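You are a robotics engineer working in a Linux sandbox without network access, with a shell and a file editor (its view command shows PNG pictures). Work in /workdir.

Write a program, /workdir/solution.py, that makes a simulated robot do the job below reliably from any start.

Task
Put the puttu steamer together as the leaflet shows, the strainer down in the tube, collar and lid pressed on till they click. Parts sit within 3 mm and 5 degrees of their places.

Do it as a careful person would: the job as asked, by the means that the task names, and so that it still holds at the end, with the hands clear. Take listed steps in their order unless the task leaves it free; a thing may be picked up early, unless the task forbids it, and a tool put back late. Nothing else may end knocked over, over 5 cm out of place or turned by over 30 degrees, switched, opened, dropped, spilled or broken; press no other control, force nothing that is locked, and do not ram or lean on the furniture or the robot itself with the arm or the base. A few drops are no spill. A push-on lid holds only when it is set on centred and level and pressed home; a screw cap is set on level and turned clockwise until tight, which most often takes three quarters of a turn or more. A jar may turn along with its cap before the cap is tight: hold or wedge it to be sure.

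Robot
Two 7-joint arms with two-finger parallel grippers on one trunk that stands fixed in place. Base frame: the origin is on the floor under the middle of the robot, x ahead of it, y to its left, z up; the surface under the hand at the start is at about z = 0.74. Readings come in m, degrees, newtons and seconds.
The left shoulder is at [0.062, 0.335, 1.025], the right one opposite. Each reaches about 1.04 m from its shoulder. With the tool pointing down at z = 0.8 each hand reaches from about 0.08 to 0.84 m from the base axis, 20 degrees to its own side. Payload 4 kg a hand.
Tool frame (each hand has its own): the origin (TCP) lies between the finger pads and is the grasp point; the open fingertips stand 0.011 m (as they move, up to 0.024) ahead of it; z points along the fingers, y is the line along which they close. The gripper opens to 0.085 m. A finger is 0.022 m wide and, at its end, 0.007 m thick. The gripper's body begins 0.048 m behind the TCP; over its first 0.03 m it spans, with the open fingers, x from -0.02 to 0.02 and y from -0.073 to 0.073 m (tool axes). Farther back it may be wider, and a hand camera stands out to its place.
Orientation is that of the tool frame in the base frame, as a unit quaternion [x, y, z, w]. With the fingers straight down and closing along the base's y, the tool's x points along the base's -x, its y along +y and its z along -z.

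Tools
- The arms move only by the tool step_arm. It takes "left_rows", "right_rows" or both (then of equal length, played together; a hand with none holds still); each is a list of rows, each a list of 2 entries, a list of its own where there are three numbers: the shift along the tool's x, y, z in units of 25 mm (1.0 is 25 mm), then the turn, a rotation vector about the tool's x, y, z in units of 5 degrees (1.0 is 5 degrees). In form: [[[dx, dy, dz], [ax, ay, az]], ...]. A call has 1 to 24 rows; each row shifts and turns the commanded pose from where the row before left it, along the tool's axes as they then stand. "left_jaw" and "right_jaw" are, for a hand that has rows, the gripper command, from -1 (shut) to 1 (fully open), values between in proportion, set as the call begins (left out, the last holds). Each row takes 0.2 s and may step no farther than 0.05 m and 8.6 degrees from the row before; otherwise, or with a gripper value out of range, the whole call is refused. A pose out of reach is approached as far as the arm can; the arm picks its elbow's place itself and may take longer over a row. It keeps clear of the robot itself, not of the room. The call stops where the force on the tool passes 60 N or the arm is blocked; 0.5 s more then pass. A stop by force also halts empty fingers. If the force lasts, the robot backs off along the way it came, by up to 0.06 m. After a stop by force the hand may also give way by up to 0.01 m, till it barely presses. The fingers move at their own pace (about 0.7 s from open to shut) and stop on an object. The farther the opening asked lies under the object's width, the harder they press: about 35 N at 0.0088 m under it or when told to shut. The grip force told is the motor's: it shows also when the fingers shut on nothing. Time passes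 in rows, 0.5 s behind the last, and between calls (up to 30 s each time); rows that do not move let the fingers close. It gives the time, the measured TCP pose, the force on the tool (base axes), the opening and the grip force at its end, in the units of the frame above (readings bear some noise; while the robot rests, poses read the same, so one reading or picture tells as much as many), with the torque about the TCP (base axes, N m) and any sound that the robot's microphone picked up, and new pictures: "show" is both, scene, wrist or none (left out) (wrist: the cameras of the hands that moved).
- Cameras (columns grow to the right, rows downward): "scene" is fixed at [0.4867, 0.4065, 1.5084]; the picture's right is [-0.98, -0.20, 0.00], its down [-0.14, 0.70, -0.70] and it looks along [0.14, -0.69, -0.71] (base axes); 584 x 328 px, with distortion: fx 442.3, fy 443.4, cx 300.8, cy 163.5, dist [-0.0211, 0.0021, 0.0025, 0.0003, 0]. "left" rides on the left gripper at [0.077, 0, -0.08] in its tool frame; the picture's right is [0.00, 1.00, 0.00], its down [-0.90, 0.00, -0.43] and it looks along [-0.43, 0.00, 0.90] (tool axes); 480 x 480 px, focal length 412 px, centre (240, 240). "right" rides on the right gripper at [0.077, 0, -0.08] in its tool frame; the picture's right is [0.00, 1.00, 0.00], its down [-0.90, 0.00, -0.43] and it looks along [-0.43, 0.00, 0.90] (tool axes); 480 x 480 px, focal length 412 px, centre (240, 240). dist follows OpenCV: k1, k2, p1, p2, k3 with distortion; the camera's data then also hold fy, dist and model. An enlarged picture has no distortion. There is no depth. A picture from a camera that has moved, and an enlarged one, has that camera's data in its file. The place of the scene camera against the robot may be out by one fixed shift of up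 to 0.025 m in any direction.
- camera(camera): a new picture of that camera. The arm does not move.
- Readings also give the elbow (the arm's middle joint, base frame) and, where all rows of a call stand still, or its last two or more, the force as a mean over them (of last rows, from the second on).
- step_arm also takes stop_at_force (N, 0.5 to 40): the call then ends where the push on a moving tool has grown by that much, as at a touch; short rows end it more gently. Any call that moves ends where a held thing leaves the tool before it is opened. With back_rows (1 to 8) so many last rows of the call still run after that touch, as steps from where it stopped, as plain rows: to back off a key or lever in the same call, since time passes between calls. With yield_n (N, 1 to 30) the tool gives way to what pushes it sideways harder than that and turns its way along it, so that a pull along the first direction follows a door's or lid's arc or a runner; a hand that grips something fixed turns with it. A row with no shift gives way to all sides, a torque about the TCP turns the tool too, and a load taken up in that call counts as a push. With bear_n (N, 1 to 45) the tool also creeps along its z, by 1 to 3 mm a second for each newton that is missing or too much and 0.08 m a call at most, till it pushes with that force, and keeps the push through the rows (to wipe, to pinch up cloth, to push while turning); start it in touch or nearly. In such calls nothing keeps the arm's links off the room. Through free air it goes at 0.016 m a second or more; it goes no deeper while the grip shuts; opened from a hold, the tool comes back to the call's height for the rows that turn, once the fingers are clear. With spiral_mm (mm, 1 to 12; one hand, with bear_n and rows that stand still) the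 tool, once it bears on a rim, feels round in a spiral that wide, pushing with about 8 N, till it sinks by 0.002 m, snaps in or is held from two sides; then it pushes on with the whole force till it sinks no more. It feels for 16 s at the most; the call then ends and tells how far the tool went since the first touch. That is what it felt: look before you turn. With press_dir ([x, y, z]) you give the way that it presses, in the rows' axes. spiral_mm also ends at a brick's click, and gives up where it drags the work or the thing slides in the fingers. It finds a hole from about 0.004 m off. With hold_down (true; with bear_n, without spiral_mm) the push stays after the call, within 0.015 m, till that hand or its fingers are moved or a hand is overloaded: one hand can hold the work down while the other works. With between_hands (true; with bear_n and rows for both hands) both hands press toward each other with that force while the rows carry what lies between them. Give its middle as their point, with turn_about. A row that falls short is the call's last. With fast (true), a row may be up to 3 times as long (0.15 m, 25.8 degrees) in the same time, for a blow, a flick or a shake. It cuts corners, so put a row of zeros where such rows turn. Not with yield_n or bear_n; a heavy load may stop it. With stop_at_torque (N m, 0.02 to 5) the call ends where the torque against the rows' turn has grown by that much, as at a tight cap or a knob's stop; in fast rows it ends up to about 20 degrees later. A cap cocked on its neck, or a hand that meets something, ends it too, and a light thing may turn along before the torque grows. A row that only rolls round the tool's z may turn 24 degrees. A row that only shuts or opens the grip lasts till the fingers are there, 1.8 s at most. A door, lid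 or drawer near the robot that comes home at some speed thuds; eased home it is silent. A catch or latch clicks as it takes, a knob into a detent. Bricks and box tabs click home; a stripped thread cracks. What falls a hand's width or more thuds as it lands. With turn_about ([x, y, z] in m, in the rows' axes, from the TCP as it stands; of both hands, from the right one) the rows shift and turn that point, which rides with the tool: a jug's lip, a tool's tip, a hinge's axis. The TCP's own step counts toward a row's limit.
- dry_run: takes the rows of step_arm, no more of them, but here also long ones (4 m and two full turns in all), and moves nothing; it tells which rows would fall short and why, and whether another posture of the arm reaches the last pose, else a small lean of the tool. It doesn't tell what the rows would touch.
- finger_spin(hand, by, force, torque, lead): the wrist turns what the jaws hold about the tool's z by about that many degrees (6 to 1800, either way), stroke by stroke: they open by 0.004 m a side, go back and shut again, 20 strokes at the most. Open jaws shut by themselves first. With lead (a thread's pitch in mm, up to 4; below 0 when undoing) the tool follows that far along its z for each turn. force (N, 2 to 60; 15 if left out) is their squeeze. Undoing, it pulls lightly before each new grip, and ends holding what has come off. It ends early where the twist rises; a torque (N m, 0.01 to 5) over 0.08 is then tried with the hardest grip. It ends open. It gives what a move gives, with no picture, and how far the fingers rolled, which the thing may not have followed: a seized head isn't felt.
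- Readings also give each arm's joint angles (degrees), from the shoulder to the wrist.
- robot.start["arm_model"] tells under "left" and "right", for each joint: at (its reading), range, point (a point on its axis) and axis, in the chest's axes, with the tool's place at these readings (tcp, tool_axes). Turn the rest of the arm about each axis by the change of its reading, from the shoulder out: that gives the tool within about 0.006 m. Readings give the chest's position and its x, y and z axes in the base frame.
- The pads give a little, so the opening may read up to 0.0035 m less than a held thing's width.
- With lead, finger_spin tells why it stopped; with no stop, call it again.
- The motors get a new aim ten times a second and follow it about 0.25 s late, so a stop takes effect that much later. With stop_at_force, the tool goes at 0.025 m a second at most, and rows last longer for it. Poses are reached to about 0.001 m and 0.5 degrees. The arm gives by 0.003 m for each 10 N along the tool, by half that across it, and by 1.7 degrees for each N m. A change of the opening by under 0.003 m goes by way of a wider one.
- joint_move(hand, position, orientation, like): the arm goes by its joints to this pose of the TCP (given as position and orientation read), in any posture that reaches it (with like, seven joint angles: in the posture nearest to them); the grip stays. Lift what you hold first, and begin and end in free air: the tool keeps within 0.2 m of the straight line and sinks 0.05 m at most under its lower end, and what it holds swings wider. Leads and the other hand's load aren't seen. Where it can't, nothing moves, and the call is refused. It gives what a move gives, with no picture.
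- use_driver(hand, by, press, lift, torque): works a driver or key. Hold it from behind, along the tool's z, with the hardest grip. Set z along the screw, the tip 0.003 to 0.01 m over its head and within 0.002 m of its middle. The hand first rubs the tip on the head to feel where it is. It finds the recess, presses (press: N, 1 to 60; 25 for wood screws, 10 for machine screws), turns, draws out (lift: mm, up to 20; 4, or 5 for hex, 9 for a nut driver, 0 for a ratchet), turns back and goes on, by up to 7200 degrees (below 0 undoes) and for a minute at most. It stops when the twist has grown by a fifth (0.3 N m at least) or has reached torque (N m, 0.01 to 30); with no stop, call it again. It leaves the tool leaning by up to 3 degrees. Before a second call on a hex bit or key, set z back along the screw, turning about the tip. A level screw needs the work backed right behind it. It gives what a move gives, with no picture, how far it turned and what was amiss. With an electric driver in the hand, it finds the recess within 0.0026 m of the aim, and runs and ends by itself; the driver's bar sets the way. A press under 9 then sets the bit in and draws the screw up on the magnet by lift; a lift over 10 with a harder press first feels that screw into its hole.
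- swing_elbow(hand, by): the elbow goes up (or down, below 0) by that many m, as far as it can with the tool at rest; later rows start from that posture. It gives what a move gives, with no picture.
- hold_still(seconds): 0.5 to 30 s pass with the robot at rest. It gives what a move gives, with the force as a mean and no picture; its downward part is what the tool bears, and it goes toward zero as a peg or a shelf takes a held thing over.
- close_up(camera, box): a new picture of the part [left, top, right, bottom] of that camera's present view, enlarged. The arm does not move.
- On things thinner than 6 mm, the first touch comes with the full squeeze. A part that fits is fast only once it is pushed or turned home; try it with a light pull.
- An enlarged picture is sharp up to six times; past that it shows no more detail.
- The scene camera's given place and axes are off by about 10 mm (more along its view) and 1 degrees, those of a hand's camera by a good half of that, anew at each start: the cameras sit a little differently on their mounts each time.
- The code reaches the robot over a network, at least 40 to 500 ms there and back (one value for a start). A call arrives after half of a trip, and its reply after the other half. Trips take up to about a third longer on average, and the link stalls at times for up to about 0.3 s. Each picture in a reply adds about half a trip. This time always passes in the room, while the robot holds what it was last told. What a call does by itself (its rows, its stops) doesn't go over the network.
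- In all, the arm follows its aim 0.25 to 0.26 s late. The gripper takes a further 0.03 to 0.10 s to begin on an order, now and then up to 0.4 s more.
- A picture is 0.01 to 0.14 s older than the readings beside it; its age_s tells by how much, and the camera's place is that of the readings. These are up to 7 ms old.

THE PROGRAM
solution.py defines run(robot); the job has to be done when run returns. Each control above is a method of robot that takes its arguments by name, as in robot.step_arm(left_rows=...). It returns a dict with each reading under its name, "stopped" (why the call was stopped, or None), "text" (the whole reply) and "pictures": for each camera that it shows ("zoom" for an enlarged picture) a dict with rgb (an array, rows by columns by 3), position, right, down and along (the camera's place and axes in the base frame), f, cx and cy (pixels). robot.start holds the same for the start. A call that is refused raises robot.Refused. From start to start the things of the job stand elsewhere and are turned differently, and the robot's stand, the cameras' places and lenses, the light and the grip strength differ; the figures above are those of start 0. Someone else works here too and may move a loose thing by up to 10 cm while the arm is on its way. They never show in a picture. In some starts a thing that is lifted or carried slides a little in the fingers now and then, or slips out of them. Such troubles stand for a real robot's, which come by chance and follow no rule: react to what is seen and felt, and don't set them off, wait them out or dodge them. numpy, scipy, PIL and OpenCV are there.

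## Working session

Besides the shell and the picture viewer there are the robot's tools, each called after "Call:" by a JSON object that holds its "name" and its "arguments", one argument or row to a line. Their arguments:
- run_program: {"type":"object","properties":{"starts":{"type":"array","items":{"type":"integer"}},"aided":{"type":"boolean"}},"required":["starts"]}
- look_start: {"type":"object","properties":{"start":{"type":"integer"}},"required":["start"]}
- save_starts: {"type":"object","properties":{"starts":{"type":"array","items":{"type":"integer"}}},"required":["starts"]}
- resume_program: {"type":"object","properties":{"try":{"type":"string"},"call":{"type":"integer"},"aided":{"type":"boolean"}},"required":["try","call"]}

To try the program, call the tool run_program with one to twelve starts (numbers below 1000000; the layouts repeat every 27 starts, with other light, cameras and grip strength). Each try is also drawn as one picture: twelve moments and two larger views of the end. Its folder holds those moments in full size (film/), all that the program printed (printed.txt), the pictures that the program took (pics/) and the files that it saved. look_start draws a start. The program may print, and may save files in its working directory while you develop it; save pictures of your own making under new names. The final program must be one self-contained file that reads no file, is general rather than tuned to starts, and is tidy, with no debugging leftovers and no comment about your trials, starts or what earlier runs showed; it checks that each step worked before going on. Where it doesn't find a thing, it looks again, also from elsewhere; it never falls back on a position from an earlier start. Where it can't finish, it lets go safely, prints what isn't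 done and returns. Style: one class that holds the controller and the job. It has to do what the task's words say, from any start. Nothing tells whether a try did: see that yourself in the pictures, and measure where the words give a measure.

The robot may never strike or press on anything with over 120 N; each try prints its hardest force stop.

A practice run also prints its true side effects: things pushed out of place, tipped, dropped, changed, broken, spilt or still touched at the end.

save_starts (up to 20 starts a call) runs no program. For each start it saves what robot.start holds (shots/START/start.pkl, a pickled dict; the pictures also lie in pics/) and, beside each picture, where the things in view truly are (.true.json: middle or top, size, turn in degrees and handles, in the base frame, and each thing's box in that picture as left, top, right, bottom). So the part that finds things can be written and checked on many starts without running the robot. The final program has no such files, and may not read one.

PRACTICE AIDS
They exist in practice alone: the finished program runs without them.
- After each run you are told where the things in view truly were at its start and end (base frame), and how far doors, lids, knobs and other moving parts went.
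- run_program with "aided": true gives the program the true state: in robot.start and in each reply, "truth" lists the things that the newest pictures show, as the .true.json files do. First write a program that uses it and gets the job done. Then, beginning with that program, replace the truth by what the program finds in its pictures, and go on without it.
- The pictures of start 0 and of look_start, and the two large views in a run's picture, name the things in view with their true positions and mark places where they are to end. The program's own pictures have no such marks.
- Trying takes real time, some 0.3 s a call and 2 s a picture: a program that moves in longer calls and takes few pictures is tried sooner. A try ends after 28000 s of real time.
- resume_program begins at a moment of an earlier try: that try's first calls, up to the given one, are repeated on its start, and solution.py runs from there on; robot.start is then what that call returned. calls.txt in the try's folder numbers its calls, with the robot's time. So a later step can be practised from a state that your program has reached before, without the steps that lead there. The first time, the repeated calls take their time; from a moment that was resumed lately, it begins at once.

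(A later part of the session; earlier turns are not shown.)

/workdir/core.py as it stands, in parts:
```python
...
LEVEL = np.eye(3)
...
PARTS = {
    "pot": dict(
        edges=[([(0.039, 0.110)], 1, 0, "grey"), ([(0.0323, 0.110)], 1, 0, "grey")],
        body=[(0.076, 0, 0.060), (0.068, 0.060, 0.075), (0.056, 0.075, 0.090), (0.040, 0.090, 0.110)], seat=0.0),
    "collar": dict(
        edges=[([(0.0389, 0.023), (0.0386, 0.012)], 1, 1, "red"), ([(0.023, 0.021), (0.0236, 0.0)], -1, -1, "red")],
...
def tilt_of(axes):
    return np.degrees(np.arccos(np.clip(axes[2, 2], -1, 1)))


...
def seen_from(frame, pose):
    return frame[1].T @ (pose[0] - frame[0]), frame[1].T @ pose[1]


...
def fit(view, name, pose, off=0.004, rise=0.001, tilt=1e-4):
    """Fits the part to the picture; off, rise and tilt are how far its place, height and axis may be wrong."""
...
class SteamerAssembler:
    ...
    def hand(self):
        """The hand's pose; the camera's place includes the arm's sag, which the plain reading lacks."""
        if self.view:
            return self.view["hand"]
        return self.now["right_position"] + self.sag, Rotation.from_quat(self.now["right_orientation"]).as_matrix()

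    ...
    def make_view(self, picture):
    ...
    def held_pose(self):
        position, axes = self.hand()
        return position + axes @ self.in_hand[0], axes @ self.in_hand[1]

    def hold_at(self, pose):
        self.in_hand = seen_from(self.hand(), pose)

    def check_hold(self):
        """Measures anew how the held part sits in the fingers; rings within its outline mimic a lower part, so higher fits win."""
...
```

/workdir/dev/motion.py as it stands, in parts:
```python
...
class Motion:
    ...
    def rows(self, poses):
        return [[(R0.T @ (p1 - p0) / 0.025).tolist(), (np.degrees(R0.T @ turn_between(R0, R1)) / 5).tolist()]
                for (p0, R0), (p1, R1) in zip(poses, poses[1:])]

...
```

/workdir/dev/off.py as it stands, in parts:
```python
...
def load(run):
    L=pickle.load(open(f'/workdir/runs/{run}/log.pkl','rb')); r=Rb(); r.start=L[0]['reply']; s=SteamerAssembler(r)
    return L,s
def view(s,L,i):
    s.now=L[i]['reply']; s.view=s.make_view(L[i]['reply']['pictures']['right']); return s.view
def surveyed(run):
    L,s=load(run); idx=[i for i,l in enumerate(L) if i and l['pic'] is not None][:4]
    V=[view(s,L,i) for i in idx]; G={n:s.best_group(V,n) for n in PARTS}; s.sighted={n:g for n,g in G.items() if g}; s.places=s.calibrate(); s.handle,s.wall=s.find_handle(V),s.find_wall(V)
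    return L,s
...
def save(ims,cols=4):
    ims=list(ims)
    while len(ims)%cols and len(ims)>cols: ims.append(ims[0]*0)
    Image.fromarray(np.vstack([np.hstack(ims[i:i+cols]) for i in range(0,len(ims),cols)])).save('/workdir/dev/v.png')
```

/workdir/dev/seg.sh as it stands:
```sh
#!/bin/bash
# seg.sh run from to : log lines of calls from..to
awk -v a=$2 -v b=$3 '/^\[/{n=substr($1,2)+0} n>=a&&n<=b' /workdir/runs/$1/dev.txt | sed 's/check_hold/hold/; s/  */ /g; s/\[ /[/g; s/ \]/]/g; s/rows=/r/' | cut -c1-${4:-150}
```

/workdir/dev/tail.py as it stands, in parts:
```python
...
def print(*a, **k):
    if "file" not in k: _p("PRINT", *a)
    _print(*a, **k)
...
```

Call:
{"name": "run_program", "arguments": {
  "starts": [37,48,51,52,54,55],
  "aided": true
}}

```text
start 37: the program ran to its end; ended at 323 s after 93 calls; force stops 0; side effects: none; picture: runs/025_start37/film.png
truly, at the start (base frame, m): round-bellied steamer pot middle [0.625, -0.197, 0.795], turned -92.0 degrees; steamer tube middle [0.66, -0.037, 0.817], turned 129.0 degrees; long-stemmed strainer middle [0.335, -0.125, 0.801], turned -20.0 degrees; red rubber collar middle [0.516, -0.393, 0.752], turned 132.0 degrees; black-knobbed steamer lid middle [0.432, -0.259, 0.759], turned 20.0 degrees; brass ball stem middle [0.574, 0.068, 0.779], turned 90.0 degrees; flat brass ring middle [0.554, 0.158, 0.747], turned -90.0 degrees; cotton wick middle [0.699, 0.076, 0.761], turned -129.0 degrees; cotton wick middle [0.699, 0.124, 0.761], turned -176.0 degrees; tall vase stem middle [0.594, 0.248, 0.785], turned 90.0 degrees; cotton wick middle [0.749, 0.076, 0.761], turned 59.0 degrees; cotton wick middle [0.699, 0.172, 0.761], turned 137.0 degrees; cotton wick middle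 [0.749, 0.124, 0.761], turned 12.0 degrees; steel wick tray middle [0.724, 0.148, 0.744], turned -90.0 degrees; cotton wick middle [0.699, 0.22, 0.761], turned 90.0 degrees; cotton wick middle [0.749, 0.172, 0.761], turned -35.0 degrees
truly, at the end (base frame, m): round-bellied steamer pot middle [0.625, -0.197, 0.795], turned -92.0 degrees; steamer tube middle [0.403, -0.351, 0.817], turned 129.0 degrees; red rubber collar middle [0.586, -0.176, 0.85], turned 150.0 degrees; black-knobbed steamer lid middle [0.403, -0.351, 0.901], turned 21.0 degrees; tall vase stem middle [0.594, 0.248, 0.785], turned 90.0 degrees; brass lamp foot middle [0.654, 0.373, 0.778], turned 90.0 degrees; flat brass ring middle [0.554, 0.158, 0.747], turned -90.0 degrees; cotton wick middle [0.699, 0.22, 0.761], turned 90.0 degrees; cotton wick middle [0.699, 0.172, 0.761], turned 137.0 degrees; brass ball stem middle [0.574, 0.068, 0.779], turned 90.0 degrees; cotton wick middle [0.749, 0.22, 0.761], turned -82.0 degrees

start 48: the program ran to its end; ended at 348 s after 111 calls; force stops 0; side effects: none; picture: runs/025_start48/film.png
truly, at the start (base frame, m): round-bellied steamer pot middle [0.634, -0.219, 0.795], turned -90.0 degrees; steamer tube middle [0.427, -0.111, 0.817], turned -121.0 degrees; long-stemmed strainer middle [0.478, -0.022, 0.801], turned -23.0 degrees; red rubber collar middle [0.449, -0.349, 0.752], turned -37.0 degrees; black-knobbed steamer lid middle [0.637, -0.035, 0.759], turned -37.0 degrees; brass ball stem middle [0.574, 0.068, 0.779], turned 90.0 degrees; flat brass ring middle [0.554, 0.158, 0.747], turned -90.0 degrees
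truly, at the end (base frame, m): round-bellied steamer pot middle [0.633, -0.219, 0.795], turned -90.0 degrees; steamer tube middle [0.399, -0.351, 0.817], turned -121.0 degrees; long-stemmed strainer middle [0.399, -0.352, 0.823], turned -27.0 degrees; red rubber collar middle [0.594, -0.2, 0.85], turned -21.0 degrees; black-knobbed steamer lid middle [0.399, -0.351, 0.901], turned -41.0 degrees; tall vase stem middle [0.594, 0.248, 0.785], turned 90.0 degrees; brass lamp foot middle [0.654, 0.373, 0.778], turned 90.0 degrees; flat brass ring middle [0.554, 0.158, 0.747], turned -90.0 degrees; cotton wick middle [0.699, 0.22, 0.761], turned 90.0 degrees; cotton wick middle [0.699, 0.172, 0.761], turned 137.0 degrees; brass ball stem middle [0.574, 0.068, 0.779], turned 90.0 degrees; cotton wick middle [0.749, 0.22, 0.761], turned -82.0 degrees
the strainer slipped out of the fingers

start 51: the program ran to its end; ended at 465 s after 160 calls; force stops 0; side effects: none; picture: runs/025_start51/film.png
truly, at the start (base frame, m): round-bellied steamer pot middle [0.628, -0.161, 0.795], turned -90.0 degrees; steamer tube middle [0.667, -0.014, 0.817], turned -105.0 degrees; long-stemmed strainer middle [0.377, -0.077, 0.801], turned -123.0 degrees; red rubber collar middle [0.425, -0.345, 0.752], turned 17.0 degrees; black-knobbed steamer lid middle [0.584, -0.39, 0.759], turned 145.0 degrees; brass ball stem middle [0.574, 0.068, 0.779], turned 90.0 degrees; flat brass ring middle [0.554, 0.158, 0.747], turned -90.0 degrees; cotton wick middle [0.699, 0.076, 0.761], turned -129.0 degrees; cotton wick middle [0.699, 0.124, 0.761], turned -176.0 degrees; tall vase stem middle [0.594, 0.248, 0.785], turned 90.0 degrees; cotton wick middle [0.749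, 0.076, 0.761], turned 59.0 degrees; cotton wick middle [0.699, 0.172, 0.761], turned 137.0 degrees; cotton wick middle [0.749, 0.124, 0.761], turned 12.0 degrees; steel wick tray middle [0.724, 0.148, 0.744], turned -90.0 degrees; cotton wick middle [0.699, 0.22, 0.761], turned 90.0 degrees; cotton wick middle [0.749, 0.172, 0.761], turned -35.0 degrees
truly, at the end (base frame, m): round-bellied steamer pot middle [0.628, -0.161, 0.795], turned -91.0 degrees; steamer tube middle [0.399, -0.347, 0.817], turned -101.0 degrees; red rubber collar middle [0.589, -0.141, 0.85], turned 81.0 degrees; black-knobbed steamer lid middle [0.399, -0.347, 0.901], turned 173.0 degrees; pointed brass finial middle [0.529, 0.343, 0.772], turned 90.0 degrees; tall vase stem middle [0.594, 0.248, 0.785], turned 90.0 degrees; brass bell collar middle [0.544, 0.503, 0.75], turned -90.0 degrees; brass lamp foot middle [0.654, 0.373, 0.778], turned 90.0 degrees; flat brass ring middle [0.554, 0.158, 0.747], turned -90.0 degrees; cotton wick middle [0.699, 0.22, 0.761], turned 90.0 degrees; cotton wick middle [0.699, 0.172, 0.761], turned 137.0 degrees; brass ball stem middle [0.574, 0.068, 0.779], turned 90.0 degrees; cotton wick middle [0.749, 0.22, 0.761], turned -82.0 degrees
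the tube slipped out of the fingers
the lid slipped out of the fingers

start 52: the program ran to its end; ended at 315 s after 100 calls; force stops 0; side effects: none; picture: runs/025_start52/film.png
truly, at the start (base frame, m): round-bellied steamer pot middle [0.641, -0.18, 0.795], turned -90.0 degrees; steamer tube middle [0.607, -0.025, 0.817], turned 75.0 degrees; long-stemmed strainer middle [0.4, 0.01, 0.801], turned 5.0 degrees; red rubber collar middle [0.526, -0.353, 0.752], turned 179.0 degrees; black-knobbed steamer lid middle [0.687, -0.379, 0.759], turned -45.0 degrees; brass ball stem middle [0.574, 0.068, 0.779], turned 90.0 degrees; flat brass ring middle [0.554, 0.158, 0.747], turned -90.0 degrees; tall vase stem middle [0.594, 0.248, 0.785], turned 90.0 degrees; cotton wick middle [0.699, 0.076, 0.761], turned -129.0 degrees; cotton wick middle [0.699, 0.124, 0.761], turned -176.0 degrees; pointed brass finial middle [0.529, 0.343, 0.772], turned 90.0 degrees; cotton wick middle [0.699, 0.172, 0.761], turned 137.0 degrees; cotton wick middle [0.699, 0.22, 0.761], turned 90.0 degrees; steel wick tray middle [0.724, 0.148, 0.744], turned -90.0 degrees; cotton wick middle [0.749, 0.076, 0.761], turned 59.0 degrees; cotton wick middle [0.749, 0.124, 0.761], turned 12.0 degrees
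truly, at the end (base frame, m): round-bellied steamer pot middle [0.639, -0.179, 0.795], turned -90.0 degrees; steamer tube middle [0.4, -0.346, 0.817], turned 76.0 degrees; long-stemmed strainer middle [0.4, -0.346, 0.823], turned 6.0 degrees; red rubber collar middle [0.6, -0.161, 0.85], turned -163.0 degrees; black-knobbed steamer lid middle [0.4, -0.346, 0.901], turned -45.0 degrees; pointed brass finial middle [0.529, 0.343, 0.772], turned 90.0 degrees; tall vase stem middle [0.594, 0.248, 0.785], turned 90.0 degrees; brass bell collar middle [0.544, 0.503, 0.75], turned -90.0 degrees; brass lamp foot middle [0.654, 0.373, 0.778], turned 90.0 degrees; flat brass ring middle [0.554, 0.158, 0.747], turned -90.0 degrees; cotton wick middle [0.699, 0.22, 0.761], turned 90.0 degrees; cotton wick middle [0.699, 0.172, 0.761], turned 137.0 degrees; brass ball stem middle [0.574, 0.068, 0.779], turned 90.0 degrees; cotton wick middle [0.749, 0.22, 0.761], turned -82.0 degrees

start 54: the program ran to its end; ended at 304 s after 91 calls; force stops 0; side effects: none; picture: runs/025_start54/film.png
truly, at the start (base frame, m): round-bellied steamer pot middle [0.662, -0.197, 0.795], turned -96.0 degrees; steamer tube middle [0.701, -0.034, 0.817], turned 52.0 degrees; long-stemmed strainer middle [0.553, -0.022, 0.801], turned 170.0 degrees; red rubber collar middle [0.609, -0.411, 0.752], turned 132.0 degrees; black-knobbed steamer lid middle [0.777, -0.36, 0.759], turned 12.0 degrees; brass ball stem middle [0.624, 0.068, 0.779], turned 90.0 degrees; flat brass ring middle [0.604, 0.158, 0.747], turned -90.0 degrees; tall vase stem middle [0.644, 0.248, 0.785], turned 90.0 degrees; cotton wick middle [0.749, 0.076, 0.761], turned -129.0 degrees;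 cotton wick middle [0.749, 0.124, 0.761], turned -176.0 degrees; cotton wick middle [0.749, 0.172, 0.761], turned 137.0 degrees; cotton wick middle [0.799, 0.076, 0.761], turned 59.0 degrees; steel wick tray middle [0.774, 0.148, 0.744], turned -90.0 degrees; cotton wick middle [0.749, 0.22, 0.761], turned 90.0 degrees; cotton wick middle [0.799, 0.124, 0.761], turned 12.0 degrees; pointed brass finial middle [0.579, 0.343, 0.772], turned 90.0 degrees
truly, at the end (base frame, m): round-bellied steamer pot middle [0.662, -0.196, 0.795], turned -96.0 degrees; steamer tube middle [0.401, -0.35, 0.817], turned 53.0 degrees; long-stemmed strainer middle [0.401, -0.35, 0.823], turned 173.0 degrees; red rubber collar middle [0.625, -0.173, 0.85], turned -177.0 degrees; black-knobbed steamer lid middle [0.401, -0.35, 0.901], turned -32.0 degrees; pointed brass finial middle [0.579, 0.343, 0.772], turned 90.0 degrees; tall vase stem middle [0.644, 0.248, 0.785], turned 90.0 degrees; brass bell collar middle [0.594, 0.503, 0.75], turned -90.0 degrees; brass lamp foot middle [0.704, 0.373, 0.778], turned 90.0 degrees; flat brass ring middle [0.604, 0.158, 0.747], turned -90.0 degrees; cotton wick middle [0.749, 0.22, 0.761], turned 90.0 degrees

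start 55: the program ran to its end; ended at 306 s after 100 calls; force stops 0; side effects: none; picture: runs/025_start55/film.png
truly, at the start (base frame, m): round-bellied steamer pot middle [0.622, -0.192, 0.795], turned -91.0 degrees; steamer tube middle [0.442, -0.132, 0.817], turned -59.0 degrees; long-stemmed strainer middle [0.551, -0.017, 0.801], turned 158.0 degrees; red rubber collar middle [0.732, -0.412, 0.752], turned -4.0 degrees; black-knobbed steamer lid middle [0.561, -0.349, 0.759], turned 57.0 degrees; brass ball stem middle [0.574, 0.068, 0.779], turned 90.0 degrees; cotton wick middle [0.699, 0.076, 0.761], turned -129.0 degrees; flat brass ring middle [0.554, 0.158, 0.747], turned -90.0 degrees; cotton wick middle [0.699, 0.124, 0.761], turned -176.0 degrees; cotton wick middle [0.749, 0.076, 0.761], turned 59.0 degrees; cotton wick middle [0.699, 0.172, 0.761], turned 137.0 degrees; tall vase stem middle [0.594, 0.248, 0.785], turned 90.0 degrees; cotton wick middle [0.749, 0.124, 0.761], turned 12.0 degrees; steel wick tray middle [0.724, 0.148, 0.744], turned -90.0 degrees
truly, at the end (base frame, m): round-bellied steamer pot middle [0.622, -0.192, 0.795], turned -91.0 degrees; steamer tube middle [0.401, -0.349, 0.817], turned -59.0 degrees; long-stemmed strainer middle [0.401, -0.349, 0.823], turned 157.0 degrees; red rubber collar middle [0.583, -0.172, 0.85], turned 57.0 degrees; black-knobbed steamer lid middle [0.401, -0.349, 0.901], turned 56.0 degrees; pointed brass finial middle [0.529, 0.343, 0.772], turned 90.0 degrees; tall vase stem middle [0.594, 0.248, 0.785], turned 90.0 degrees; brass bell collar middle [0.544, 0.503, 0.75], turned -90.0 degrees; brass lamp foot middle [0.654, 0.373, 0.778], turned 90.0 degrees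; flat brass ring middle [0.554, 0.158, 0.747], turned -90.0 degrees; cotton wick middle [0.699, 0.22, 0.761], turned 90.0 degrees; cotton wick middle [0.699, 0.172, 0.761], turned 137.0 degrees; brass ball stem middle [0.574, 0.068, 0.779], turned 90.0 degrees; cotton wick middle [0.749, 0.22, 0.761], turned -82.0 degrees
```

```bash
cd /workdir; for s in 37 48 51 52 54 55; do echo == $s; grep -E "heard|PHASE|WEIGHT|holds_fast|PRINT|bear_n|lower_in" runs/025_start$s/dev.txt | sed 's/  */ /g; s/press_dir=[^]]*]//' | cut -c1-130; done
```

```text
== 37
[25] t=120.4 rows=24 saf=14 p=[ 584.2 -176.9 867.9] F=[ 0.1 1.3 -0.6] w=78.1 STOP touch 16 heard: snap
 lower_in collar short -0.1 
 lower_in tube short -0.1 
 lower_in strainer short -1.3 
[62] t=228.3 rows=24 saf=14 p=[ 585.4 -177.3 1032.4] F=[ 0. -0.4 -0.7] w=22.6 STOP touch 13 heard: snap, pop
 lower_in lid short -2.5 
[63] t=230.1 rows=3 jaw=-0.26 p=[ 586.1 -176.7 1032.4] F=[ 0.1 -0.1 -0.1] w=32.1 heard: snap
[67] t=240.0 rows=12 bear_n=3  p=[ 582.9 -178.2 1048.6] F=[-0.3 -0.7 1.9] w=0.0 
[68] t=243.2 rows=12 bear_n=4  p=[ 582.9 -178.2 1048.6] F=[-0.3 0.2 4.2] w=0.0 
PHASE lift
WEIGHT 2.08
PHASE collar
[88] t=310.3 rows=5 p=[ 585.4 -176.3 869.9] F=[-0.4 0. -0.2] w=77.9 heard: pop
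[90] t=315.3 rows=12 saf=2 p=[ 585.1 -176.4 866.5] F=[-0.5 0.4 -1.9] w=77.9 STOP touch 5 heard: snap
 holds_fast collar True 
== 48
[26] t=109.6 rows=11 saf=3 p=[ 594.7 -199.8 867.9] F=[ 0.3 0.2 -2.7] w=77.0 STOP touch 8 heard: snap
 lower_in collar short 1.1 
 lower_in tube short 0.1 
PRINT the strainer slipped out of the fingers
[67] t=229.3 rows=24 saf=3 p=[ 593.4 -199.8 1001.8] F=[ 0.2 -0.9 0.9] w=13.4 STOP touch 24 heard: pop
 lower_in strainer short -1.1 
[79] t=259.4 rows=12 saf=3 p=[ 593.2 -200.4 1035.9] F=[-0.5 0.1 0.8] w=22.8 STOP touch 9 heard: pop
[80] t=262.2 rows=24 saf=14 p=[ 592.5 -200.7 1034.7] F=[-0.3 0. -0.7] w=22.8 STOP touch 11 heard: snap, snap
 lower_in lid short -0.0 
[85] t=272.6 rows=12 bear_n=3  p=[ 591.6 -199.7 1048.8] F=[-0.1 0.3 2.8] w=0.1 
[86] t=275.6 rows=12 bear_n=4  p=[ 591.6 -199.8 1048.8] F=[ 0.1 -0.3 3. ] w=0.1 
PHASE lift
WEIGHT 2.05
PHASE collar
[106] t=336.1 rows=5 p=[ 592.6 -200.1 871. ] F=[ 0.2 -0.5 0.1] w=77.2 heard: pop
[108] t=340.9 rows=12 saf=2 p=[ 592. -200.4 867.5] F=[ 0.5 0.1 -1.3] w=77.2 STOP touch 6 heard: snap
 holds_fast collar True 
== 51
[23] t=100.2 rows=11 saf=3 p=[ 586.4 -142.2 865.9] F=[-0.2 -1.7 -1.7] w=77.5 STOP touch 8 heard: snap
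 lower_in collar short -0.1 
PRINT the tube slipped out of the fingers
 lower_in tube short 15.8 
 lower_in tube short 13.5 
 lower_in tube short 15.9 
 lower_in tube short 15.3 
 lower_in tube short 0.2 
 lower_in strainer short -1.1 
PRINT the lid slipped out of the fingers
[127] t=377.9 rows=3 p=[ 580.8 -143.8 1057.5] F=[ 1.5 -0.3 3.4] w=21.4 heard: pop
[128] t=379.6 rows=3 p=[ 580. -143.3 1056. ] F=[-0.2 -0.1 2.1] w=22.0 heard: snap
[131] t=386.4 rows=24 saf=14 p=[ 583.9 -144.4 1042.5] F=[-0.7 0.6 1.3] w=22.0 STOP touch 11 heard: snap
 lower_in lid short -2.5 
[136] t=398.3 rows=12 bear_n=3  p=[ 584. -142.4 1048.4] F=[0.7 0.1 3.4] w=0.2 
[137] t=401.4 rows=12 bear_n=4  p=[ 584. -142.4 1048.4] F=[-0.3 -0.3 4.3] w=0.2 
PHASE lift
WEIGHT 2.41
PHASE collar
[155] t=453.1 rows=5 p=[ 588.6 -141.5 868. ] F=[-0.9 0.3 0.7] w=77.2 heard: pop
[157] t=457.8 rows=12 saf=2 p=[ 588. -141.5 865.6] F=[-1. -0.3 -1.3] w=77.2 STOP touch 5 heard: snap
 holds_fast collar True 
== 52
[24] t=104.5 rows=24 saf=14 p=[ 600.2 -160.7 867. ] F=[-2.1 1. 0.2] w=78.2 STOP touch 9 heard: snap
 lower_in collar short -0.6 
[25] t=106.2 rows=3 jaw=1.0 p=[ 600.9 -161.4 867.3] F=[ 0.6 0.7 -0.6] w=85.3 heard: pop
[29] t=115.9 rows=12 bear_n=3  p=[ 599.4 -161.7 882.8] F=[-0.6 0.5 2.3] w=55.3 heard: snap
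[30] t=118.9 rows=12 bear_n=20  p=[ 600. -162.6 881.8] F=[-5.6 -1.8 20.3] w=58.8 
[31] t=120.8 rows=12 bear_n=3  p=[ 599.2 -161.9 882.9] F=[-0.6 0.7 1.2] w=55.4 STOP stopped in row 7 (right hand): the held thing 
 lower_in tube short -0.0 
 lower_in strainer short -0.1 
[68] t=221.2 rows=11 saf=3 p=[ 597.6 -162.5 1037.5] F=[ 0. -0.7 1. ] w=22.6 STOP touch 8 heard: pop
[69] t=224.1 rows=24 saf=14 p=[ 595.9 -162.4 1035.5] F=[-0.1 -0.5 0.1] w=22.6 STOP touch 11 heard: snap, snap
 lower_in lid short -0.1 
[74] t=235.3 rows=12 bear_n=3  p=[ 597. -161.3 1048.7] F=[-0.2 0.8 3.7] w=0.4 
[75] t=238.3 rows=12 bear_n=4  p=[ 597.1 -161.3 1048.7] F=[-0.5 0.2 5.4] w=0.4 
PHASE lift
WEIGHT 2.38
PHASE collar
[95] t=302.4 rows=5 p=[ 598.9 -160.8 869.9] F=[-0.3 0.5 -0.8] w=78.0 heard: pop
[97] t=307.5 rows=12 saf=2 p=[ 599.1 -160.9 866.4] F=[0.1 0.7 1.1] w=78.0 STOP touch 6 heard: snap
 holds_fast collar True 
== 54
[25] t=112.5 rows=24 saf=14 p=[ 624.2 -173.7 866.9] F=[-0.4 0.5 0.4] w=76.8 STOP touch 14 heard: snap
 lower_in collar short -0.7 
 lower_in tube short -0.0 
 lower_in strainer short -0.9 
[61] t=216.5 rows=11 saf=3 p=[ 624.4 -173.3 1036.7] F=[-0.5 0. -0.4] w=23.0 STOP touch 8 heard: pop
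[62] t=220.1 rows=24 saf=14 p=[ 624.1 -173.5 1035.1] F=[-0.5 0.2 0.4] w=23.0 STOP touch 12 heard: snap
 lower_in lid short -0.4 
[63] t=221.9 rows=3 jaw=-0.24 p=[ 624.3 -173.7 1034.9] F=[-0.1 -0.9 0.4] w=32.6 heard: snap
[67] t=231.9 rows=12 bear_n=3  p=[ 622.4 -173.6 1048.8] F=[-0.2 -0.1 3.6] w=0.1 
[68] t=235.0 rows=12 bear_n=4  p=[ 622.4 -173.6 1048.7] F=[-1.2 0.5 4.9] w=0.1 
PHASE lift
WEIGHT 2.07
PHASE collar
[86] t=290.1 rows=5 p=[ 625.2 -173.3 869.9] F=[ 0. 0.1 -0.5] w=76.8 heard: pop
[88] t=295.4 rows=12 saf=2 p=[ 625.2 -173.2 866. ] F=[ 1.2 0.5 -2.1] w=76.8 STOP touch 7 heard: snap
 holds_fast collar True 
== 55
 lower_in collar short 5.1 
[28] t=113.5 rows=12 bear_n=3  p=[ 580.8 -172.1 887.9] F=[-0.6 -0.3 2.3] w=55.5 
[29] t=116.6 rows=12 bear_n=20  p=[ 581.8 -173.2 881.7] F=[-2.3 -1.5 19.6] w=57.2 heard: snap
[30] t=119.6 rows=12 bear_n=3  p=[ 581.1 -171.8 883.1] F=[0.6 0.1 3.1] w=54.6 
 lower_in tube short 0.3 
 lower_in strainer short -0.8 
[70] t=224.4 rows=11 saf=3 p=[ 580.6 -172.3 1037.7] F=[-0.2 -0.5 1.1] w=22.7 STOP touch 8 heard: pop
[71] t=227.6 rows=24 saf=14 p=[ 580.4 -173. 1036. ] F=[-0.2 0.6 0.5] w=22.7 STOP touch 12 heard: snap, snap
 lower_in lid short -0.6 
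[76] t=238.9 rows=12 bear_n=3  p=[ 579.5 -173. 1048.8] F=[-0.1 0.4 2.4] w=0.0 
[77] t=241.9 rows=12 bear_n=4  p=[ 579.5 -173. 1048.8] F=[0. 0.3 2.3] w=0.0 
PHASE lift
WEIGHT 2.22
PHASE collar
[95] t=293.7 rows=5 p=[ 581.8 -173.2 869.4] F=[-0.1 -0.5 -0.2] w=77.4 heard: pop
[97] t=298.5 rows=12 saf=2 p=[ 581.2 -172.8 866.4] F=[-0.7 -0.1 -1.6] w=77.4 STOP touch 5 heard: snap
 holds_fast collar True 
```

```bash
cd /workdir; grep -n "tube" runs/025_start51/dev.txt | sed 's/  */ /g; s/\[ /[/g' | cut -c1-140 | sed -n 1,8p; dev/seg.sh 025_start51 49 86 150 | grep -v -E "route|travel"
```

```text
18: tube foot [666.9 -15. 740.1] tilt 0.0 | err [-0.1 -1. 0.6] tt 0
50: plan tube heading 0 lean 10 slant 0 set 20 (2.6s)
54: locate tube off 0.5 foot [667.3 -14.9 739.5] tilt 0.0 | err [0.3 -0.9 0. ] tt 0 
56: locate tube off 0.2 foot [667.1 -15. 739.6] tilt 0.0 | err [0.1 -1. 0.1] tt 0 
58: locate tube off 0.2 foot [666.9 -15.1 739.7] tilt 0.0 | err [-0.1 -1.1 0.2] tt 0 
60: locate tube off 0.2 foot [667. -14.9 739.8] tilt 0.0 | err [0. -0.9 0.3] tt 0 
63:PRINT the tube slipped out of the fingers
67: inspect tube None clicks 1 m [27 28] sh [100 100] 
[49] t=186.9 r13 p=[529.9 -168.7 1072.3] F=[0.5 0.7 -2.1] w=56.7 
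 hold [-23.3 -0.6 146.2] foot [531.4 -167.5 922.9] tilt 0.6 | err [0.6 -0.2 0.4] tt 1 m [77 56] sh [34 41] 
 locate collar off 0.2 foot [588.8 -141.6 837.8] tilt 0.0 | err [0.8 -0.6 -0.2] tt 0 
[50] t=189.0 r6 p=[586.9 -142. 1022.7] F=[0.5 -0.1 -0.7] w=56.7 
 hold [-26.2 -0.1 146.2] foot [586.5 -143.2 873.] tilt 0.8 | err [-0.6 -0.6 -0.5] tt 0 m [71 75] sh [34 41] 
[51] t=190.3 r3 p=[585.4 -142.2 1016.6] F=[-0.6 -0.3 -1.3] w=56.7 
 hold [-29.5 -0.8 146.3] foot [583.5 -143.5 866.1] tilt 1.0 | err [-2.1 -1.1 -1.4] tt 1 m [77 75] sh [35 41] 
[52] t=191.7 r3 p=[586.1 -141.5 1015.8] F=[0. 0.2 -1.6] w=56.7 
 hold [-30.1 -0.5 146.3] foot [585.6 -142.7 865.3] tilt 0.5 | err [-2.8 -1.3 -1.3] tt 1 m [73 74] sh [35 43] 
[53] t=193.1 r3 p=[586.3 -141.7 1017.] F=[-0.1 0.1 -2.3] w=56.7 
 hold [-30. -0.6 146.3] foot [587.7 -141.6 866.3] tilt 0.4 | err [-2.8 -0.8 -1.2] tt 2 m [23 23] sh [63 67] 
[54] t=195.1 r12 saf=3 p=[586.5 -141.6 1010.7] F=[-0.6 -0.4 0.7] w=56.7 STOP touch 5 
 hold [-30. -0.6 146.4] foot [588.4 -141.3 860.2] tilt 0.4 | err [-2.1 -1.6 -1.3] tt 2 m [71 71] sh [36 43] 
 lower_in tube short 15.8 
[55] t=196.7 r4 p=[585.8 -141.8 1027.5] F=[0.7 0.2 -0.7] w=56.7 
[56] t=198.8 r7 p=[519.5 -162.8 1074.3] F=[0.2 0.3 -1.1] w=56.7 
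 hold [-27. -1. 146.4] foot [522.5 -161.5 924.1] tilt 0.9 | err [-1.4 -0.3 -0.4] tt 2 m [21 8] sh [65 71] 
 locate collar off 0.2 foot [589. -141.5 837.8] tilt 0.0 | err [1. -0.5 -0.2] tt 0 
[57] t=201.5 r7 p=[587.3 -141.5 1027.1] F=[0.5 -0.4 -1.3] w=56.7 
 hold [-22.8 0.5 146.1] foot [592.6 -141.5 877.9] tilt 1.4 | err [1.8 -0.6 0.4] tt 1 m [23 24] sh [63 67] 
[58] t=203.3 r4 p=[589.7 -141.3 1013.9] F=[0.4 -0.1 -1.4] w=56.7 
 hold [-26.2 -0.1 146.2] foot [588.5 -142.7 864.1] tilt 1.1 | err [-0.2 -0.9 -0.4] tt 0 m [73 74] sh [34 41] 
[59] t=204.7 r3 p=[586.9 -142.6 1016.] F=[0.3 0.1 -1.4] w=56.7 
 hold [-29.5 -0.7 146.3] foot [584.8 -143.4 865.4] tilt 1.1 | err [-2.7 -1.3 -1.1] tt 1 m [75 75] sh [35 41] 
[60] t=206.1 r3 p=[586. -141.7 1016.2] F=[0. -0.2 -1.5] w=56.7 
 hold [-29.9 -0.5 146.4] foot [586.3 -141.6 865.6] tilt 0.2 | err [-2.5 -1.7 -0.9] tt 2 m [73 75] sh [36 43] 
[61] t=207.7 r12 saf=3 p=[587. -142.4 1009.8] F=[-0.6 0. -0.2] w=56.7 STOP touch 4 
 hold [-30.1 -0.6 146.4] foot [586.8 -142.7 858.9] tilt 0.3 | err [-2.8 -1.8 -1.6] tt 2 m [74 73] sh [36 43] 
[62] t=209.9 r24 saf=9 p=[586.2 -142.3 1008.2] F=[-1.2 0.7 -1.8] w=56.7 STOP touch 7 
 hold [-30.4 -0.5 146.1] foot [585.8 -142.8 857.8] tilt 0.5 | err [-2.5 -1.7 -0.7] tt 1 m [78 75] sh [35 41] 
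 lower_in tube short 13.5 
[63] t=211.5 r4 p=[586.1 -141.4 1027.] F=[0.5 0.3 -1.2] w=56.7 
[64] t=213.7 r7 p=[518.3 -164.8 1072.1] F=[0.1 -0.4 -0.5] w=56.7 
 hold [-27. 5.6 146.6] foot [524.4 -169.8 921.8] tilt 3.1 | err [-0.7 -3. -0.8] tt 2 m [72 46] sh [35 43] 
 locate collar off 0.5 foot [588.5 -141.5 837.8] tilt 0.0 | err [-0.5 -0.5 -0.2] tt 0 
[65] t=215.9 r7 p=[591.5 -141.7 1027.6] F=[-0.6 -0.3 -1.1] w=56.7 
 hold [-27.5 -0. 146.1] foot [588.9 -136.3 877.7] tilt 2.6 | err [-1. -1.2 -0.8] tt 3 m [71 74] sh [34 41] 
[66] t=217.5 r4 p=[589.2 -140.3 1016.6] F=[0.3 0. -1.5] w=56.7 
 hold [-29.6 -0.5 146.1] foot [588.3 -140.6 866.3] tilt 0.6 | err [-1.9 -1.6 -1.2] tt 1 m [76 73] sh [34 41] 
[67] t=218.9 r3 p=[588.6 -141. 1015.2] F=[0.1 0.3 -1.4] w=56.7 
 hold [-29.9 -0.6 146.1] foot [589.1 -140.8 864.6] tilt 0.2 | err [-2.8 -1. -0.9] tt 2 m [74 75] sh [35 41] 
[68] t=220.2 r3 p=[588.4 -140.9 1017.6] F=[0.8 -0.7 -1.8] w=56.7 
 hold [-29.9 -0.6 146.1] foot [590.5 -141.6 867.] tilt 0.4 | err [-2. -1.5 -1.5] tt 2 m [70 75] sh [35 41] 
[69] t=221.8 r13 saf=3 p=[588.8 -141.9 1011.] F=[-0.4 -0.8 0.9] w=56.7 STOP touch 4 
 hold [-30.3 -0.6 146.1] foot [590.2 -142.4 860.2] tilt 0.3 | err [-2.1 -1.1 -1.3] tt 2 m [73 75] sh [35 41] 
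 lower_in tube short 15.9 
[70] t=223.4 r4 p=[587.7 -140.1 1027.] F=[0.3 0.2 -1.4] w=56.7 
[71] t=225.6 r7 p=[517.9 -164.3 1074.1] F=[0.6 0. -0.6] w=56.7 
 hold [-31.8 4.8 146.6] foot [518.4 -170.9 922.8] tilt 2.5 | err [-3.1 -4.5 -1.7] tt 1 m [70 48] sh [35 43] 
 locate collar off 0.4 foot [588.7 -141.8 837.8] tilt 0.0 | err [-0.3 -0.8 -0.2] tt 0 
[72] t=227.9 r7 p=[590.3 -142.2 1028.9] F=[-0.6 -0.3 -2.1] w=56.7 
 hold [-32.2 -0. 146.2] foot [588.3 -137.6 878.1] tilt 2.2 | err [-3.3 -2.3 -1.5] tt 3 m [23 22] sh [63 67] 
[73] t=229.9 r4 p=[586.7 -140.9 1016.] F=[0.4 -0.4 -2.3] w=56.7 
 hold [-31.2 -0.3 146.1] foot [588. -141. 865.4] tilt 0.2 | err [-2.2 -2.1 -1.1] tt 2 m [72 74] sh [36 41] 
[74] t=231.3 r3 p=[586.6 -140.9 1016.1] F=[0.4 -0.2 -1.5] w=56.7 
 hold [-30. 0.1 146.1] foot [589. -140.9 865.9] tilt 0.6 | err [-1.7 -2.1 -0.6] tt 2 m [70 74] sh [35 41] 
[75] t=232.7 r3 p=[587.2 -141.2 1015.7] F=[0.7 0.6 -1.4] w=56.7 
 hold [-30.1 0.1 146.1] foot [587.5 -141.7 865.6] tilt 0.2 | err [-2.3 -1.6 -0.9] tt 2 m [76 77] sh [35 41] 
[76] t=234.3 r12 saf=3 p=[586.4 -141. 1010.] F=[-0.2 -0.4 0.1] w=56.7 STOP touch 4 
 hold [-29.8 0.1 146.1] foot [587.3 -141.5 859.6] tilt 0.1 | err [-1.6 -1.4 -0.9] tt 1 m [78 77] sh [35 41] 
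 lower_in tube short 15.3 
[77] t=235.8 r4 p=[586.7 -142.1 1027.2] F=[-0.6 0.9 -1.1] w=56.7 
[78] t=238.0 r7 p=[522.3 -165.1 1071.8] F=[0.3 0.1 -1.2] w=56.7 
 hold [-28.2 5.9 146.5] foot [526.4 -170.5 921.3] tilt 2.6 | err [-0.7 -3.7 -1.3] tt 1 m [70 46] sh [35 43] 
 locate collar off 0.2 foot [588.7 -141.6 837.8] tilt 0.0 | err [-0.3 -0.6 -0.2] tt 0 
[79] t=240.4 r7 p=[588.2 -144.4 1028.2] F=[1.3 0.8 -1.9] w=56.7 
 hold [-27.6 0.3 146.] foot [587.3 -138. 878.8] tilt 2.6 | err [-0.6 -1.4 -0.7] tt 3 m [73 73] sh [34 41] 
[80] t=241.9 r4 p=[586.5 -141. 1014.4] F=[0.1 0.3 -0.7] w=56.7 
 hold [-28.9 0.2 146.1] foot [587.1 -141.8 863.7] tilt 0.4 | err [-1.6 -1.4 -0.8] tt 1 m [78 78] sh [34 41] 
[81] t=243.3 r3 p=[587.8 -141.4 1016.1] F=[0.6 0.6 -2.4] w=56.7 
 hold [-29.4 0.1 146.1] foot [587.9 -142.8 866.1] tilt 0.5 | err [-1.5 -1.3 -0.4] tt 1 m [77 77] sh [35 41] 
[82] t=244.7 r3 p=[586.8 -142.8 1016.3] F=[0.7 -1.1 -1.4] w=56.7 
 hold [-29.3 0.2 146.1] foot [587.9 -143. 866.] tilt 0.1 | err [-1. -2. -0.5] tt 1 m [77 77] sh [34 41] 
[83] t=246.5 r12 saf=3 p=[586.9 -142.7 1008.8] F=[-0.3 -0.9 -1.3] w=56.7 STOP touch 5 
 hold [-30.3 -0.2 146.1] foot [587. -143. 858.3] tilt 0.5 | err [-2.3 -2. -1.2] tt 1 m [80 76] sh [35 41] 
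[84] t=251.4 r24 saf=9 p=[588. -142.1 993.5] F=[0.1 -0.3 0.4] w=56.7 STOP touch 21
 hold [-28.9 -0.5 145.2] foot [590.1 -141.5 844.5] tilt 0.3 | err [1.1 -0.8 0.] tt 0 m [96 84] sh [34 41] 
 lower_in tube short 0.2 
[85] t=252.9 r3 jaw=0.62 p=[587. -141.6 993.8] F=[-1.1 0. 0.2] w=68.2 
[86] t=254.7 r6 p=[587.9 -141.5 1045.5] F=[0.4 0. -0.5] w=68.2 
 inspect tube d=[-0.2 0.2 -0.3] tilt 0.1 foot [589.8 -141.5 844.] tilt 0.0 | err [0.8 -0.5 -0.5] tt 0 clicks 0 m [50 51] sh [100 100] 
 plan strainer heading 0 lean 10 slant 0 set 20 (1.1s)
```

```bash
cd /workdir/dev; cat off.py; cat > t32.py <<'E'
from off import *
import pickle,sys
from PIL import Image
L=pickle.load(open(f'/workdir/runs/{sys.argv[1]}/log.pkl','rb'))
ims=[L[int(i)]['pic']['rgb'] for i in sys.argv[2:]]
Image.fromarray(np.hstack(ims)).save('v.png')
E
python3 t32.py 025_start51 49 53 84
```

```text
import sys,pickle,importlib.util,numpy as np,cv2
from PIL import Image
sys.path.insert(0,'/workdir')
import core
from core import *
np.set_printoptions(precision=2,suppress=True,linewidth=170)
class Rb: pass
def load(run):
    L=pickle.load(open(f'/workdir/runs/{run}/log.pkl','rb')); r=Rb(); r.start=L[0]['reply']; s=SteamerAssembler(r)
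    return L,s
def view(s,L,i):
    s.now=L[i]['reply']; s.view=s.make_view(L[i]['reply']['pictures']['right']); return s.view
def surveyed(run):
    L,s=load(run); idx=[i for i,l in enumerate(L) if i and l['pic'] is not None][:4]
    V=[view(s,L,i) for i in idx]; G={n:s.best_group(V,n) for n in PARTS}; s.sighted={n:g for n,g in G.items() if g}; s.places=s.calibrate(); s.handle,s.wall=s.find_handle(V),s.find_wall(V)
    return L,s
def draw(v,fits=(),k=2,gamma=0.75):
    im=(255*(v['rgb']/255).clip(0,1)**gamma).astype(np.uint8); im[v['free']==0]//=np.array([1,1,2],np.uint8)
    im=cv2.resize(im,None,fx=k,fy=k,interpolation=cv2.INTER_CUBIC)
    for name,pose in fits:
        for e in PARTS[name]['edges']:
            for u in outline(v,e,pose)[1]: cv2.circle(im,tuple(((u+.5)*k).astype(int).tolist()),1,(0,255,0),-1)
    return im
def save(ims,cols=4):
    ims=list(ims)
    while len(ims)%cols and len(ims)>cols: ims.append(ims[0]*0)
    Image.fromarray(np.vstack([np.hstack(ims[i:i+cols]) for i in range(0,len(ims),cols)])).save('/workdir/dev/v.png')
```

View /workdir/dev/v.png

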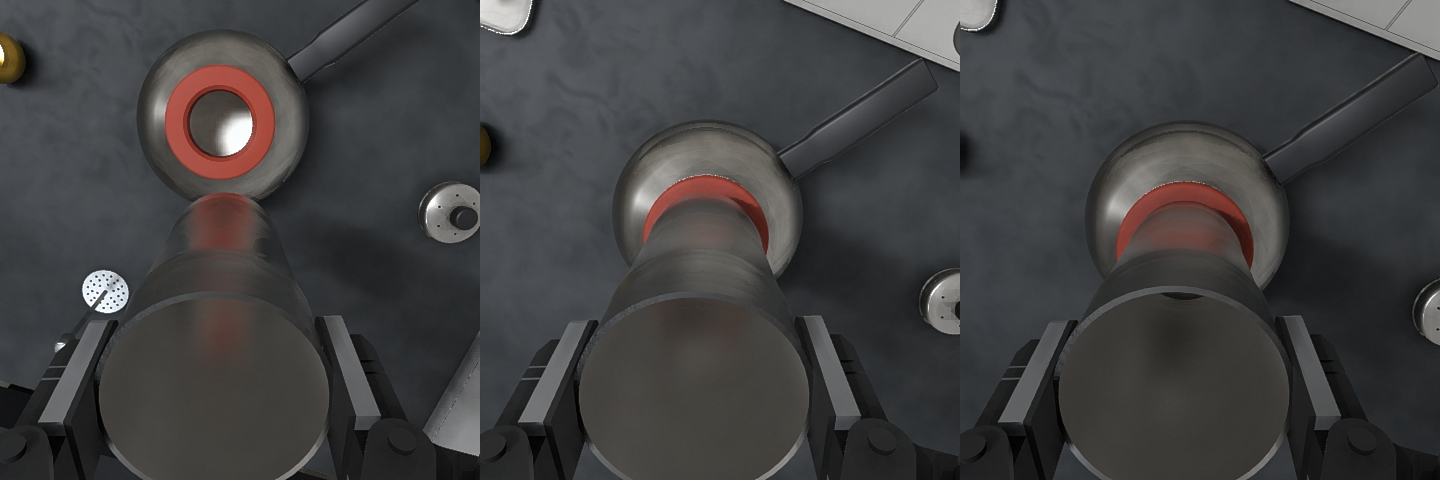

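```bash
cd /workdir/dev; ls ../runs | awk -F_ '{print $1}' | uniq -c | tr '\n' ' '; cat > t33.py <<'E'
# gather: for every grip of a part, the hand views of the following check_hold calls with truth
from off import *
import glob,re,sys
out=[]
for d in sorted(glob.glob('/workdir/runs/02[245]_start*')+glob.glob('/workdir/runs/01[78]_start*')):
    try: T=open(d+'/dev.txt').read().split('\n'); L,s=load(d.split('/')[-1])
    except Exception as e: continue
    m=[l for l in T if l.strip().startswith('survey')]
    if not m: continue
    nums=[float(x) for x in re.findall(r'-?\d+\.?\d*',m[0].split('counter')[0])]
    try:
        L,s=surveyed(d.split('/')[-1])
    except Exception as e: print(d,e); continue
    n=0; cur=None; loc=None
    for l in T:
        mm=re.match(r'\[(\d+)\]',l); w=l.split()
        if mm:
            n=int(mm.group(1))
            if 'jaw=-1.0' in l and loc and loc[2]==n-1:
                view(s,L,n-1); s.now=L[n]['reply']; s.sag=s.view['hand'][0]-L[n-1]['reply']['right_position']; s.view=None
                cur=dict(run=d.split('/')[-1],name=loc[0],in_hand=seen_from(s.hand(),(loc[1],LEVEL)),mount=s.mount_error.copy(),steps=[]); out.append(cur)
        if w[:1]==['locate'] and w[2]!='None' and 'foot' in l:
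            loc=(w[1],np.array([float(x) for x in re.findall(r'-?\d+\.?\d*',l.split('foot')[1].split(']')[0])])/1000,n)
        if w[:1]==['check_hold'] and cur is not None and L[n]['pic'] is not None:
            r=L[n]['reply']; t=L[n]['truth'].get(cur['name'])
            cur['steps'].append((n,{k:r[k] for k in ('right_width','right_position','right_orientation','pictures','t')},t,l))
        if w[:1] in (['PRINT'],['inspect'],['PHASE']): cur=None
    print(d,len(out),flush=True)
pickle.dump(out,open('/tmp/holds.pkl','wb'))
E
OMP_NUM_THREADS=1 timeout 560 python3 t33.py | tail -3; ls -la /tmp/holds.pkl
```

```text
      1 002       1 004       1 005       3 006       1 007       6 008       1 009       1 010       1 011       1 012       1 013       8 014      12 015       6 016       5 017       1 018       4 019       6 020       4 021      12 022       3 023       8 024       6 025 /workdir/runs/025_start52 127
/workdir/runs/025_start54 131
/workdir/runs/025_start55 135
-rw-r--r-- 1 agent agent 474752680 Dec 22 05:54 /tmp/holds.pkl
```

```bash
cd /workdir/dev; python3 - <<'E'
import pickle
H=pickle.load(open('/tmp/holds.pkl','rb'))
H=[h for h in H if h['name']=='tube' and h['steps']]
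for h in H:
    for st in h['steps']:
        st[1]['pictures']={'right':st[1]['pictures']['right']}
pickle.dump(H,open('/tmp/holds_tube.pkl','wb')); print(len(H),sum(len(h['steps']) for h in H))
E
cat > t34.py <<'E'
from off import *
import sys
H=pickle.load(open('/tmp/holds_tube.pkl','rb'))
L,s=load('025_start55')
base=list(PARTS['tube']['edges'])
sil=[(0.029,0.018),(0.029,0.155)]
V={'none':[], 'grey':[(sil,1,0,'grey')], 'red':[(sil,1,0,'red')], 'both':[(sil,1,0,'grey'),(sil,1,0,'red')]}
for k in sys.argv[1:]:
    PARTS['tube']['edges']=base+V[k]; E=[]; rows=[]
    for h in H:
        s.mount_error=h['mount']; s.held='tube'; s.in_hand=h['in_hand']; row=[]
        for n,r,t,l in h['steps']:
            s.now=r; s.view=s.make_view(r['pictures']['right']); s.check_hold()
            p,a=s.held_pose()
            if t['t']!=r['t']: continue
            e=(p+a[:,2]*0.0775-t['centre'])*1000
            if 0.855<p[2]<0.885: E.append(np.r_[e,tilt_of(a)-t['tilt']]); row.append(np.hypot(*e[:2]))
        rows.append((max(row or [0]),h['run']))
    E=np.array(E); d=np.hypot(E[:,0],E[:,1])
    print(k,len(E),'mean',E.mean(0),'sd',E.std(0),'pct',np.percentile(d,[50,75,90,97,100]),[(round(a,1),b) for a,b in sorted(rows)[-4:]],flush=True)
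E
(OMP_NUM_THREADS=1 timeout 500 python3 t34.py none grey & OMP_NUM_THREADS=1 timeout 500 python3 t34.py red both; wait)
```

```text
31 214
none 122 mean [-0.94 -0.4  -0.53 -0.33] sd [1.97 0.83 0.79 0.91] pct [1.61 3.17 4.06 4.4  5.19] [(np.float64(3.4), '024_start45'), (np.float64(3.5), '025_start51'), (np.float64(4.7), '024_start47'), (np.float64(5.2), '022_start39')]
red 122 mean [-0.5  -0.25 -0.4   0.09] sd [1.39 0.81 0.82 0.71] pct [ 1.11  1.55  2.4   3.16 10.09] [(np.float64(3.1), '024_start49'), (np.float64(3.2), '025_start37'), (np.float64(3.7), '024_start45'), (np.float64(10.1), '022_start39')]
grey 122 mean [-0.52 -0.38 -0.6  -0.15] sd [1.17 0.78 0.71 0.56] pct [1.18 1.7  2.65 3.11 4.16] [(np.float64(2.1), '025_start51'), (np.float64(2.2), '022_start35'), (np.float64(3.2), '024_start47'), (np.float64(4.2), '024_start45')]
both 122 mean [ 0.29 -0.06 -0.25  0.38] sd [2.23 0.97 1.13 1.14] pct [1.13 1.54 4.13 6.77 8.44] [(np.float64(2.2), '024_start50'), (np.float64(3.7), '024_start45'), (np.float64(4.2), '024_start47'), (np.float64(8.4), '025_start51')]
```

```bash
cd /workdir/dev; cat > t35.py <<'E'
from off import *
import sys
H=pickle.load(open('/tmp/holds_tube.pkl','rb'))
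L,s=load('025_start55')
for h in H:
    s.mount_error=h['mount']; s.held='tube'; s.in_hand=h['in_hand']; row=[]
    for n,r,t,l in h['steps']:
        s.now=r; s.view=s.make_view(r['pictures']['right'])
        f=fit(s.view,'tube',s.held_pose(),rise=0.005,tilt=1e-4); s.hold_at(f['pose'])
        p,a=s.held_pose()
        if t['t']!=r['t']: continue
        e=s.hand()[1].T@(p+a[:,2]*0.0775-t['centre'])*1000
        row.append(f"{e[0]:.1f},{e[1]:.1f}")
    print(h['run'],' '.join(row))
E
OMP_NUM_THREADS=1 timeout 500 python3 t35.py | cut -c1-220
```

```text
017_start29 1.5,0.2
017_start41 1.0,2.1
017_start42 1.4,-0.5
017_start53 -0.0,-1.8
022_start30 0.8,-0.6 0.2,-0.7 -0.0,-0.3 -0.2,-0.7 -1.0,-0.5
022_start31 0.0,0.5 0.7,0.4 0.8,0.1 1.1,-0.1 1.1,0.3 0.8,-0.2
022_start32 -0.1,-0.6 4.1,-1.0 0.1,-0.9 -0.6,-0.6 -0.6,-0.3 -1.3,-0.4
022_start33 0.5,0.6 0.7,-0.0 0.0,-0.2 0.1,0.1 0.9,-0.0
022_start34 0.8,0.7 0.9,0.4 0.3,0.5 0.3,-0.2 0.4,-0.2 0.7,0.4 0.5,0.1
022_start35 1.6,1.3 1.0,1.7 1.0,1.3 0.9,1.4 1.6,1.9 0.8,1.8
022_start36 -0.6,1.2 -0.8,1.4 -1.1,1.1 -1.2,1.2 -0.4,0.7 -0.4,0.9 -0.9,0.8 -2.6,1.1
022_start37 -0.0,-0.8 -0.4,-0.4 -0.6,-1.5 -0.7,-0.6 -0.2,-0.5 -0.9,-0.9
022_start38 -1.0,0.6 -1.1,0.4 -1.8,-0.0 -2.0,-0.2 -2.5,0.4 -2.0,-0.1 -3.1,-0.3
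022_start39 0.4,0.1 0.1,0.6 0.1,0.4 0.5,0.8 0.1,-0.1 -0.0,-0.2 -0.7,-0.3
022_start40 0.2,-1.5 0.3,-0.7 0.4,-1.0 -0.1,-1.0 -0.2,-1.3 -0.3,-1.6
022_start43 0.2,-0.8 -0.7,-0.5 0.1,-1.2 -0.9,-0.8 0.0,-1.1 -0.3,-0.2
024_start37 -1.0,-0.5 -0.8,-0.5 -0.6,-0.2 -0.9,-0.5 -0.5,-0.9 -1.4,-0.7
024_start44 -0.8,-0.5 -1.3,-0.2 -0.9,-0.1 -1.2,-0.4 -0.3,-0.2 0.2,-0.7
024_start45 2.1,2.7
024_start45 1.5,3.6 1.8,3.6 1.9,3.8 1.7,2.9 1.6,3.5 1.6,3.7
024_start47 -0.8,0.5 -1.1,0.4 -0.8,-0.4 -0.5,-0.3 -1.0,0.1 -0.6,0.4 -1.0,-0.6 -0.4,0.2 -0.8,-0.2 -0.0,-0.1 -0.7,0.6 -0.3,0.0 -0.2,0.3 -0.9,-0.3 -1.2,0.3 -0.3,0.2 -0.1,0.1 -0.1,0.3 -0.9,0.3 -0.8,0.4 -1.2,-0.2 -0.7,-0.2 -0
024_start48 1.7,-0.4 2.2,0.1 1.8,-0.3 1.9,-0.5 1.7,0.0 2.0,-0.6
024_start49 -1.1,-1.9 -0.7,-1.9 -0.9,-1.6 -0.9,-2.4 -0.6,-1.6
024_start50 -0.2,-1.5 -1.1,-1.6 -1.0,-1.8 -1.5,-1.2 -1.0,-1.3
024_start51 0.6,-0.3 0.2,0.6 0.7,0.3 0.1,-0.1 0.5,0.4 0.6,0.1
025_start37 -0.3,0.8 -0.9,0.3 -0.5,-0.3 -1.2,0.4 -0.9,0.1 0.0,0.4
025_start48 1.8,-0.6 1.7,0.1 1.8,0.1 2.2,0.2 2.6,-0.5
025_start51 0.2,1.0 0.2,0.8 0.4,0.6 0.7,0.8 0.3,0.7 0.5,0.3 0.8,1.2 0.2,0.4 0.8,1.1 0.7,1.0 0.1,0.8 0.4,1.2 0.1,1.2 0.7,1.1 0.4,0.5 0.6,1.0 0.9,1.3 0.4,0.5 1.0,1.1 1.2,0.8 0.2,1.5 0.8,1.3 1.3,1.5 1.1,1.5 0.8,0.9 1.4,0.9 
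025_start52 -0.6,0.8 -0.8,1.0 -0.9,-0.0 -1.0,0.5 -1.4,0.7
025_start54 1.5,-1.7 0.8,-1.7 1.5,-2.1 1.5,-1.5 1.2,-1.3
025_start55 0.2,-1.6 -0.3,-1.6 -0.1,-1.9 -0.2,-1.0 -0.1,-2.0 -0.0,-1.6 -1.5,-1.1
```

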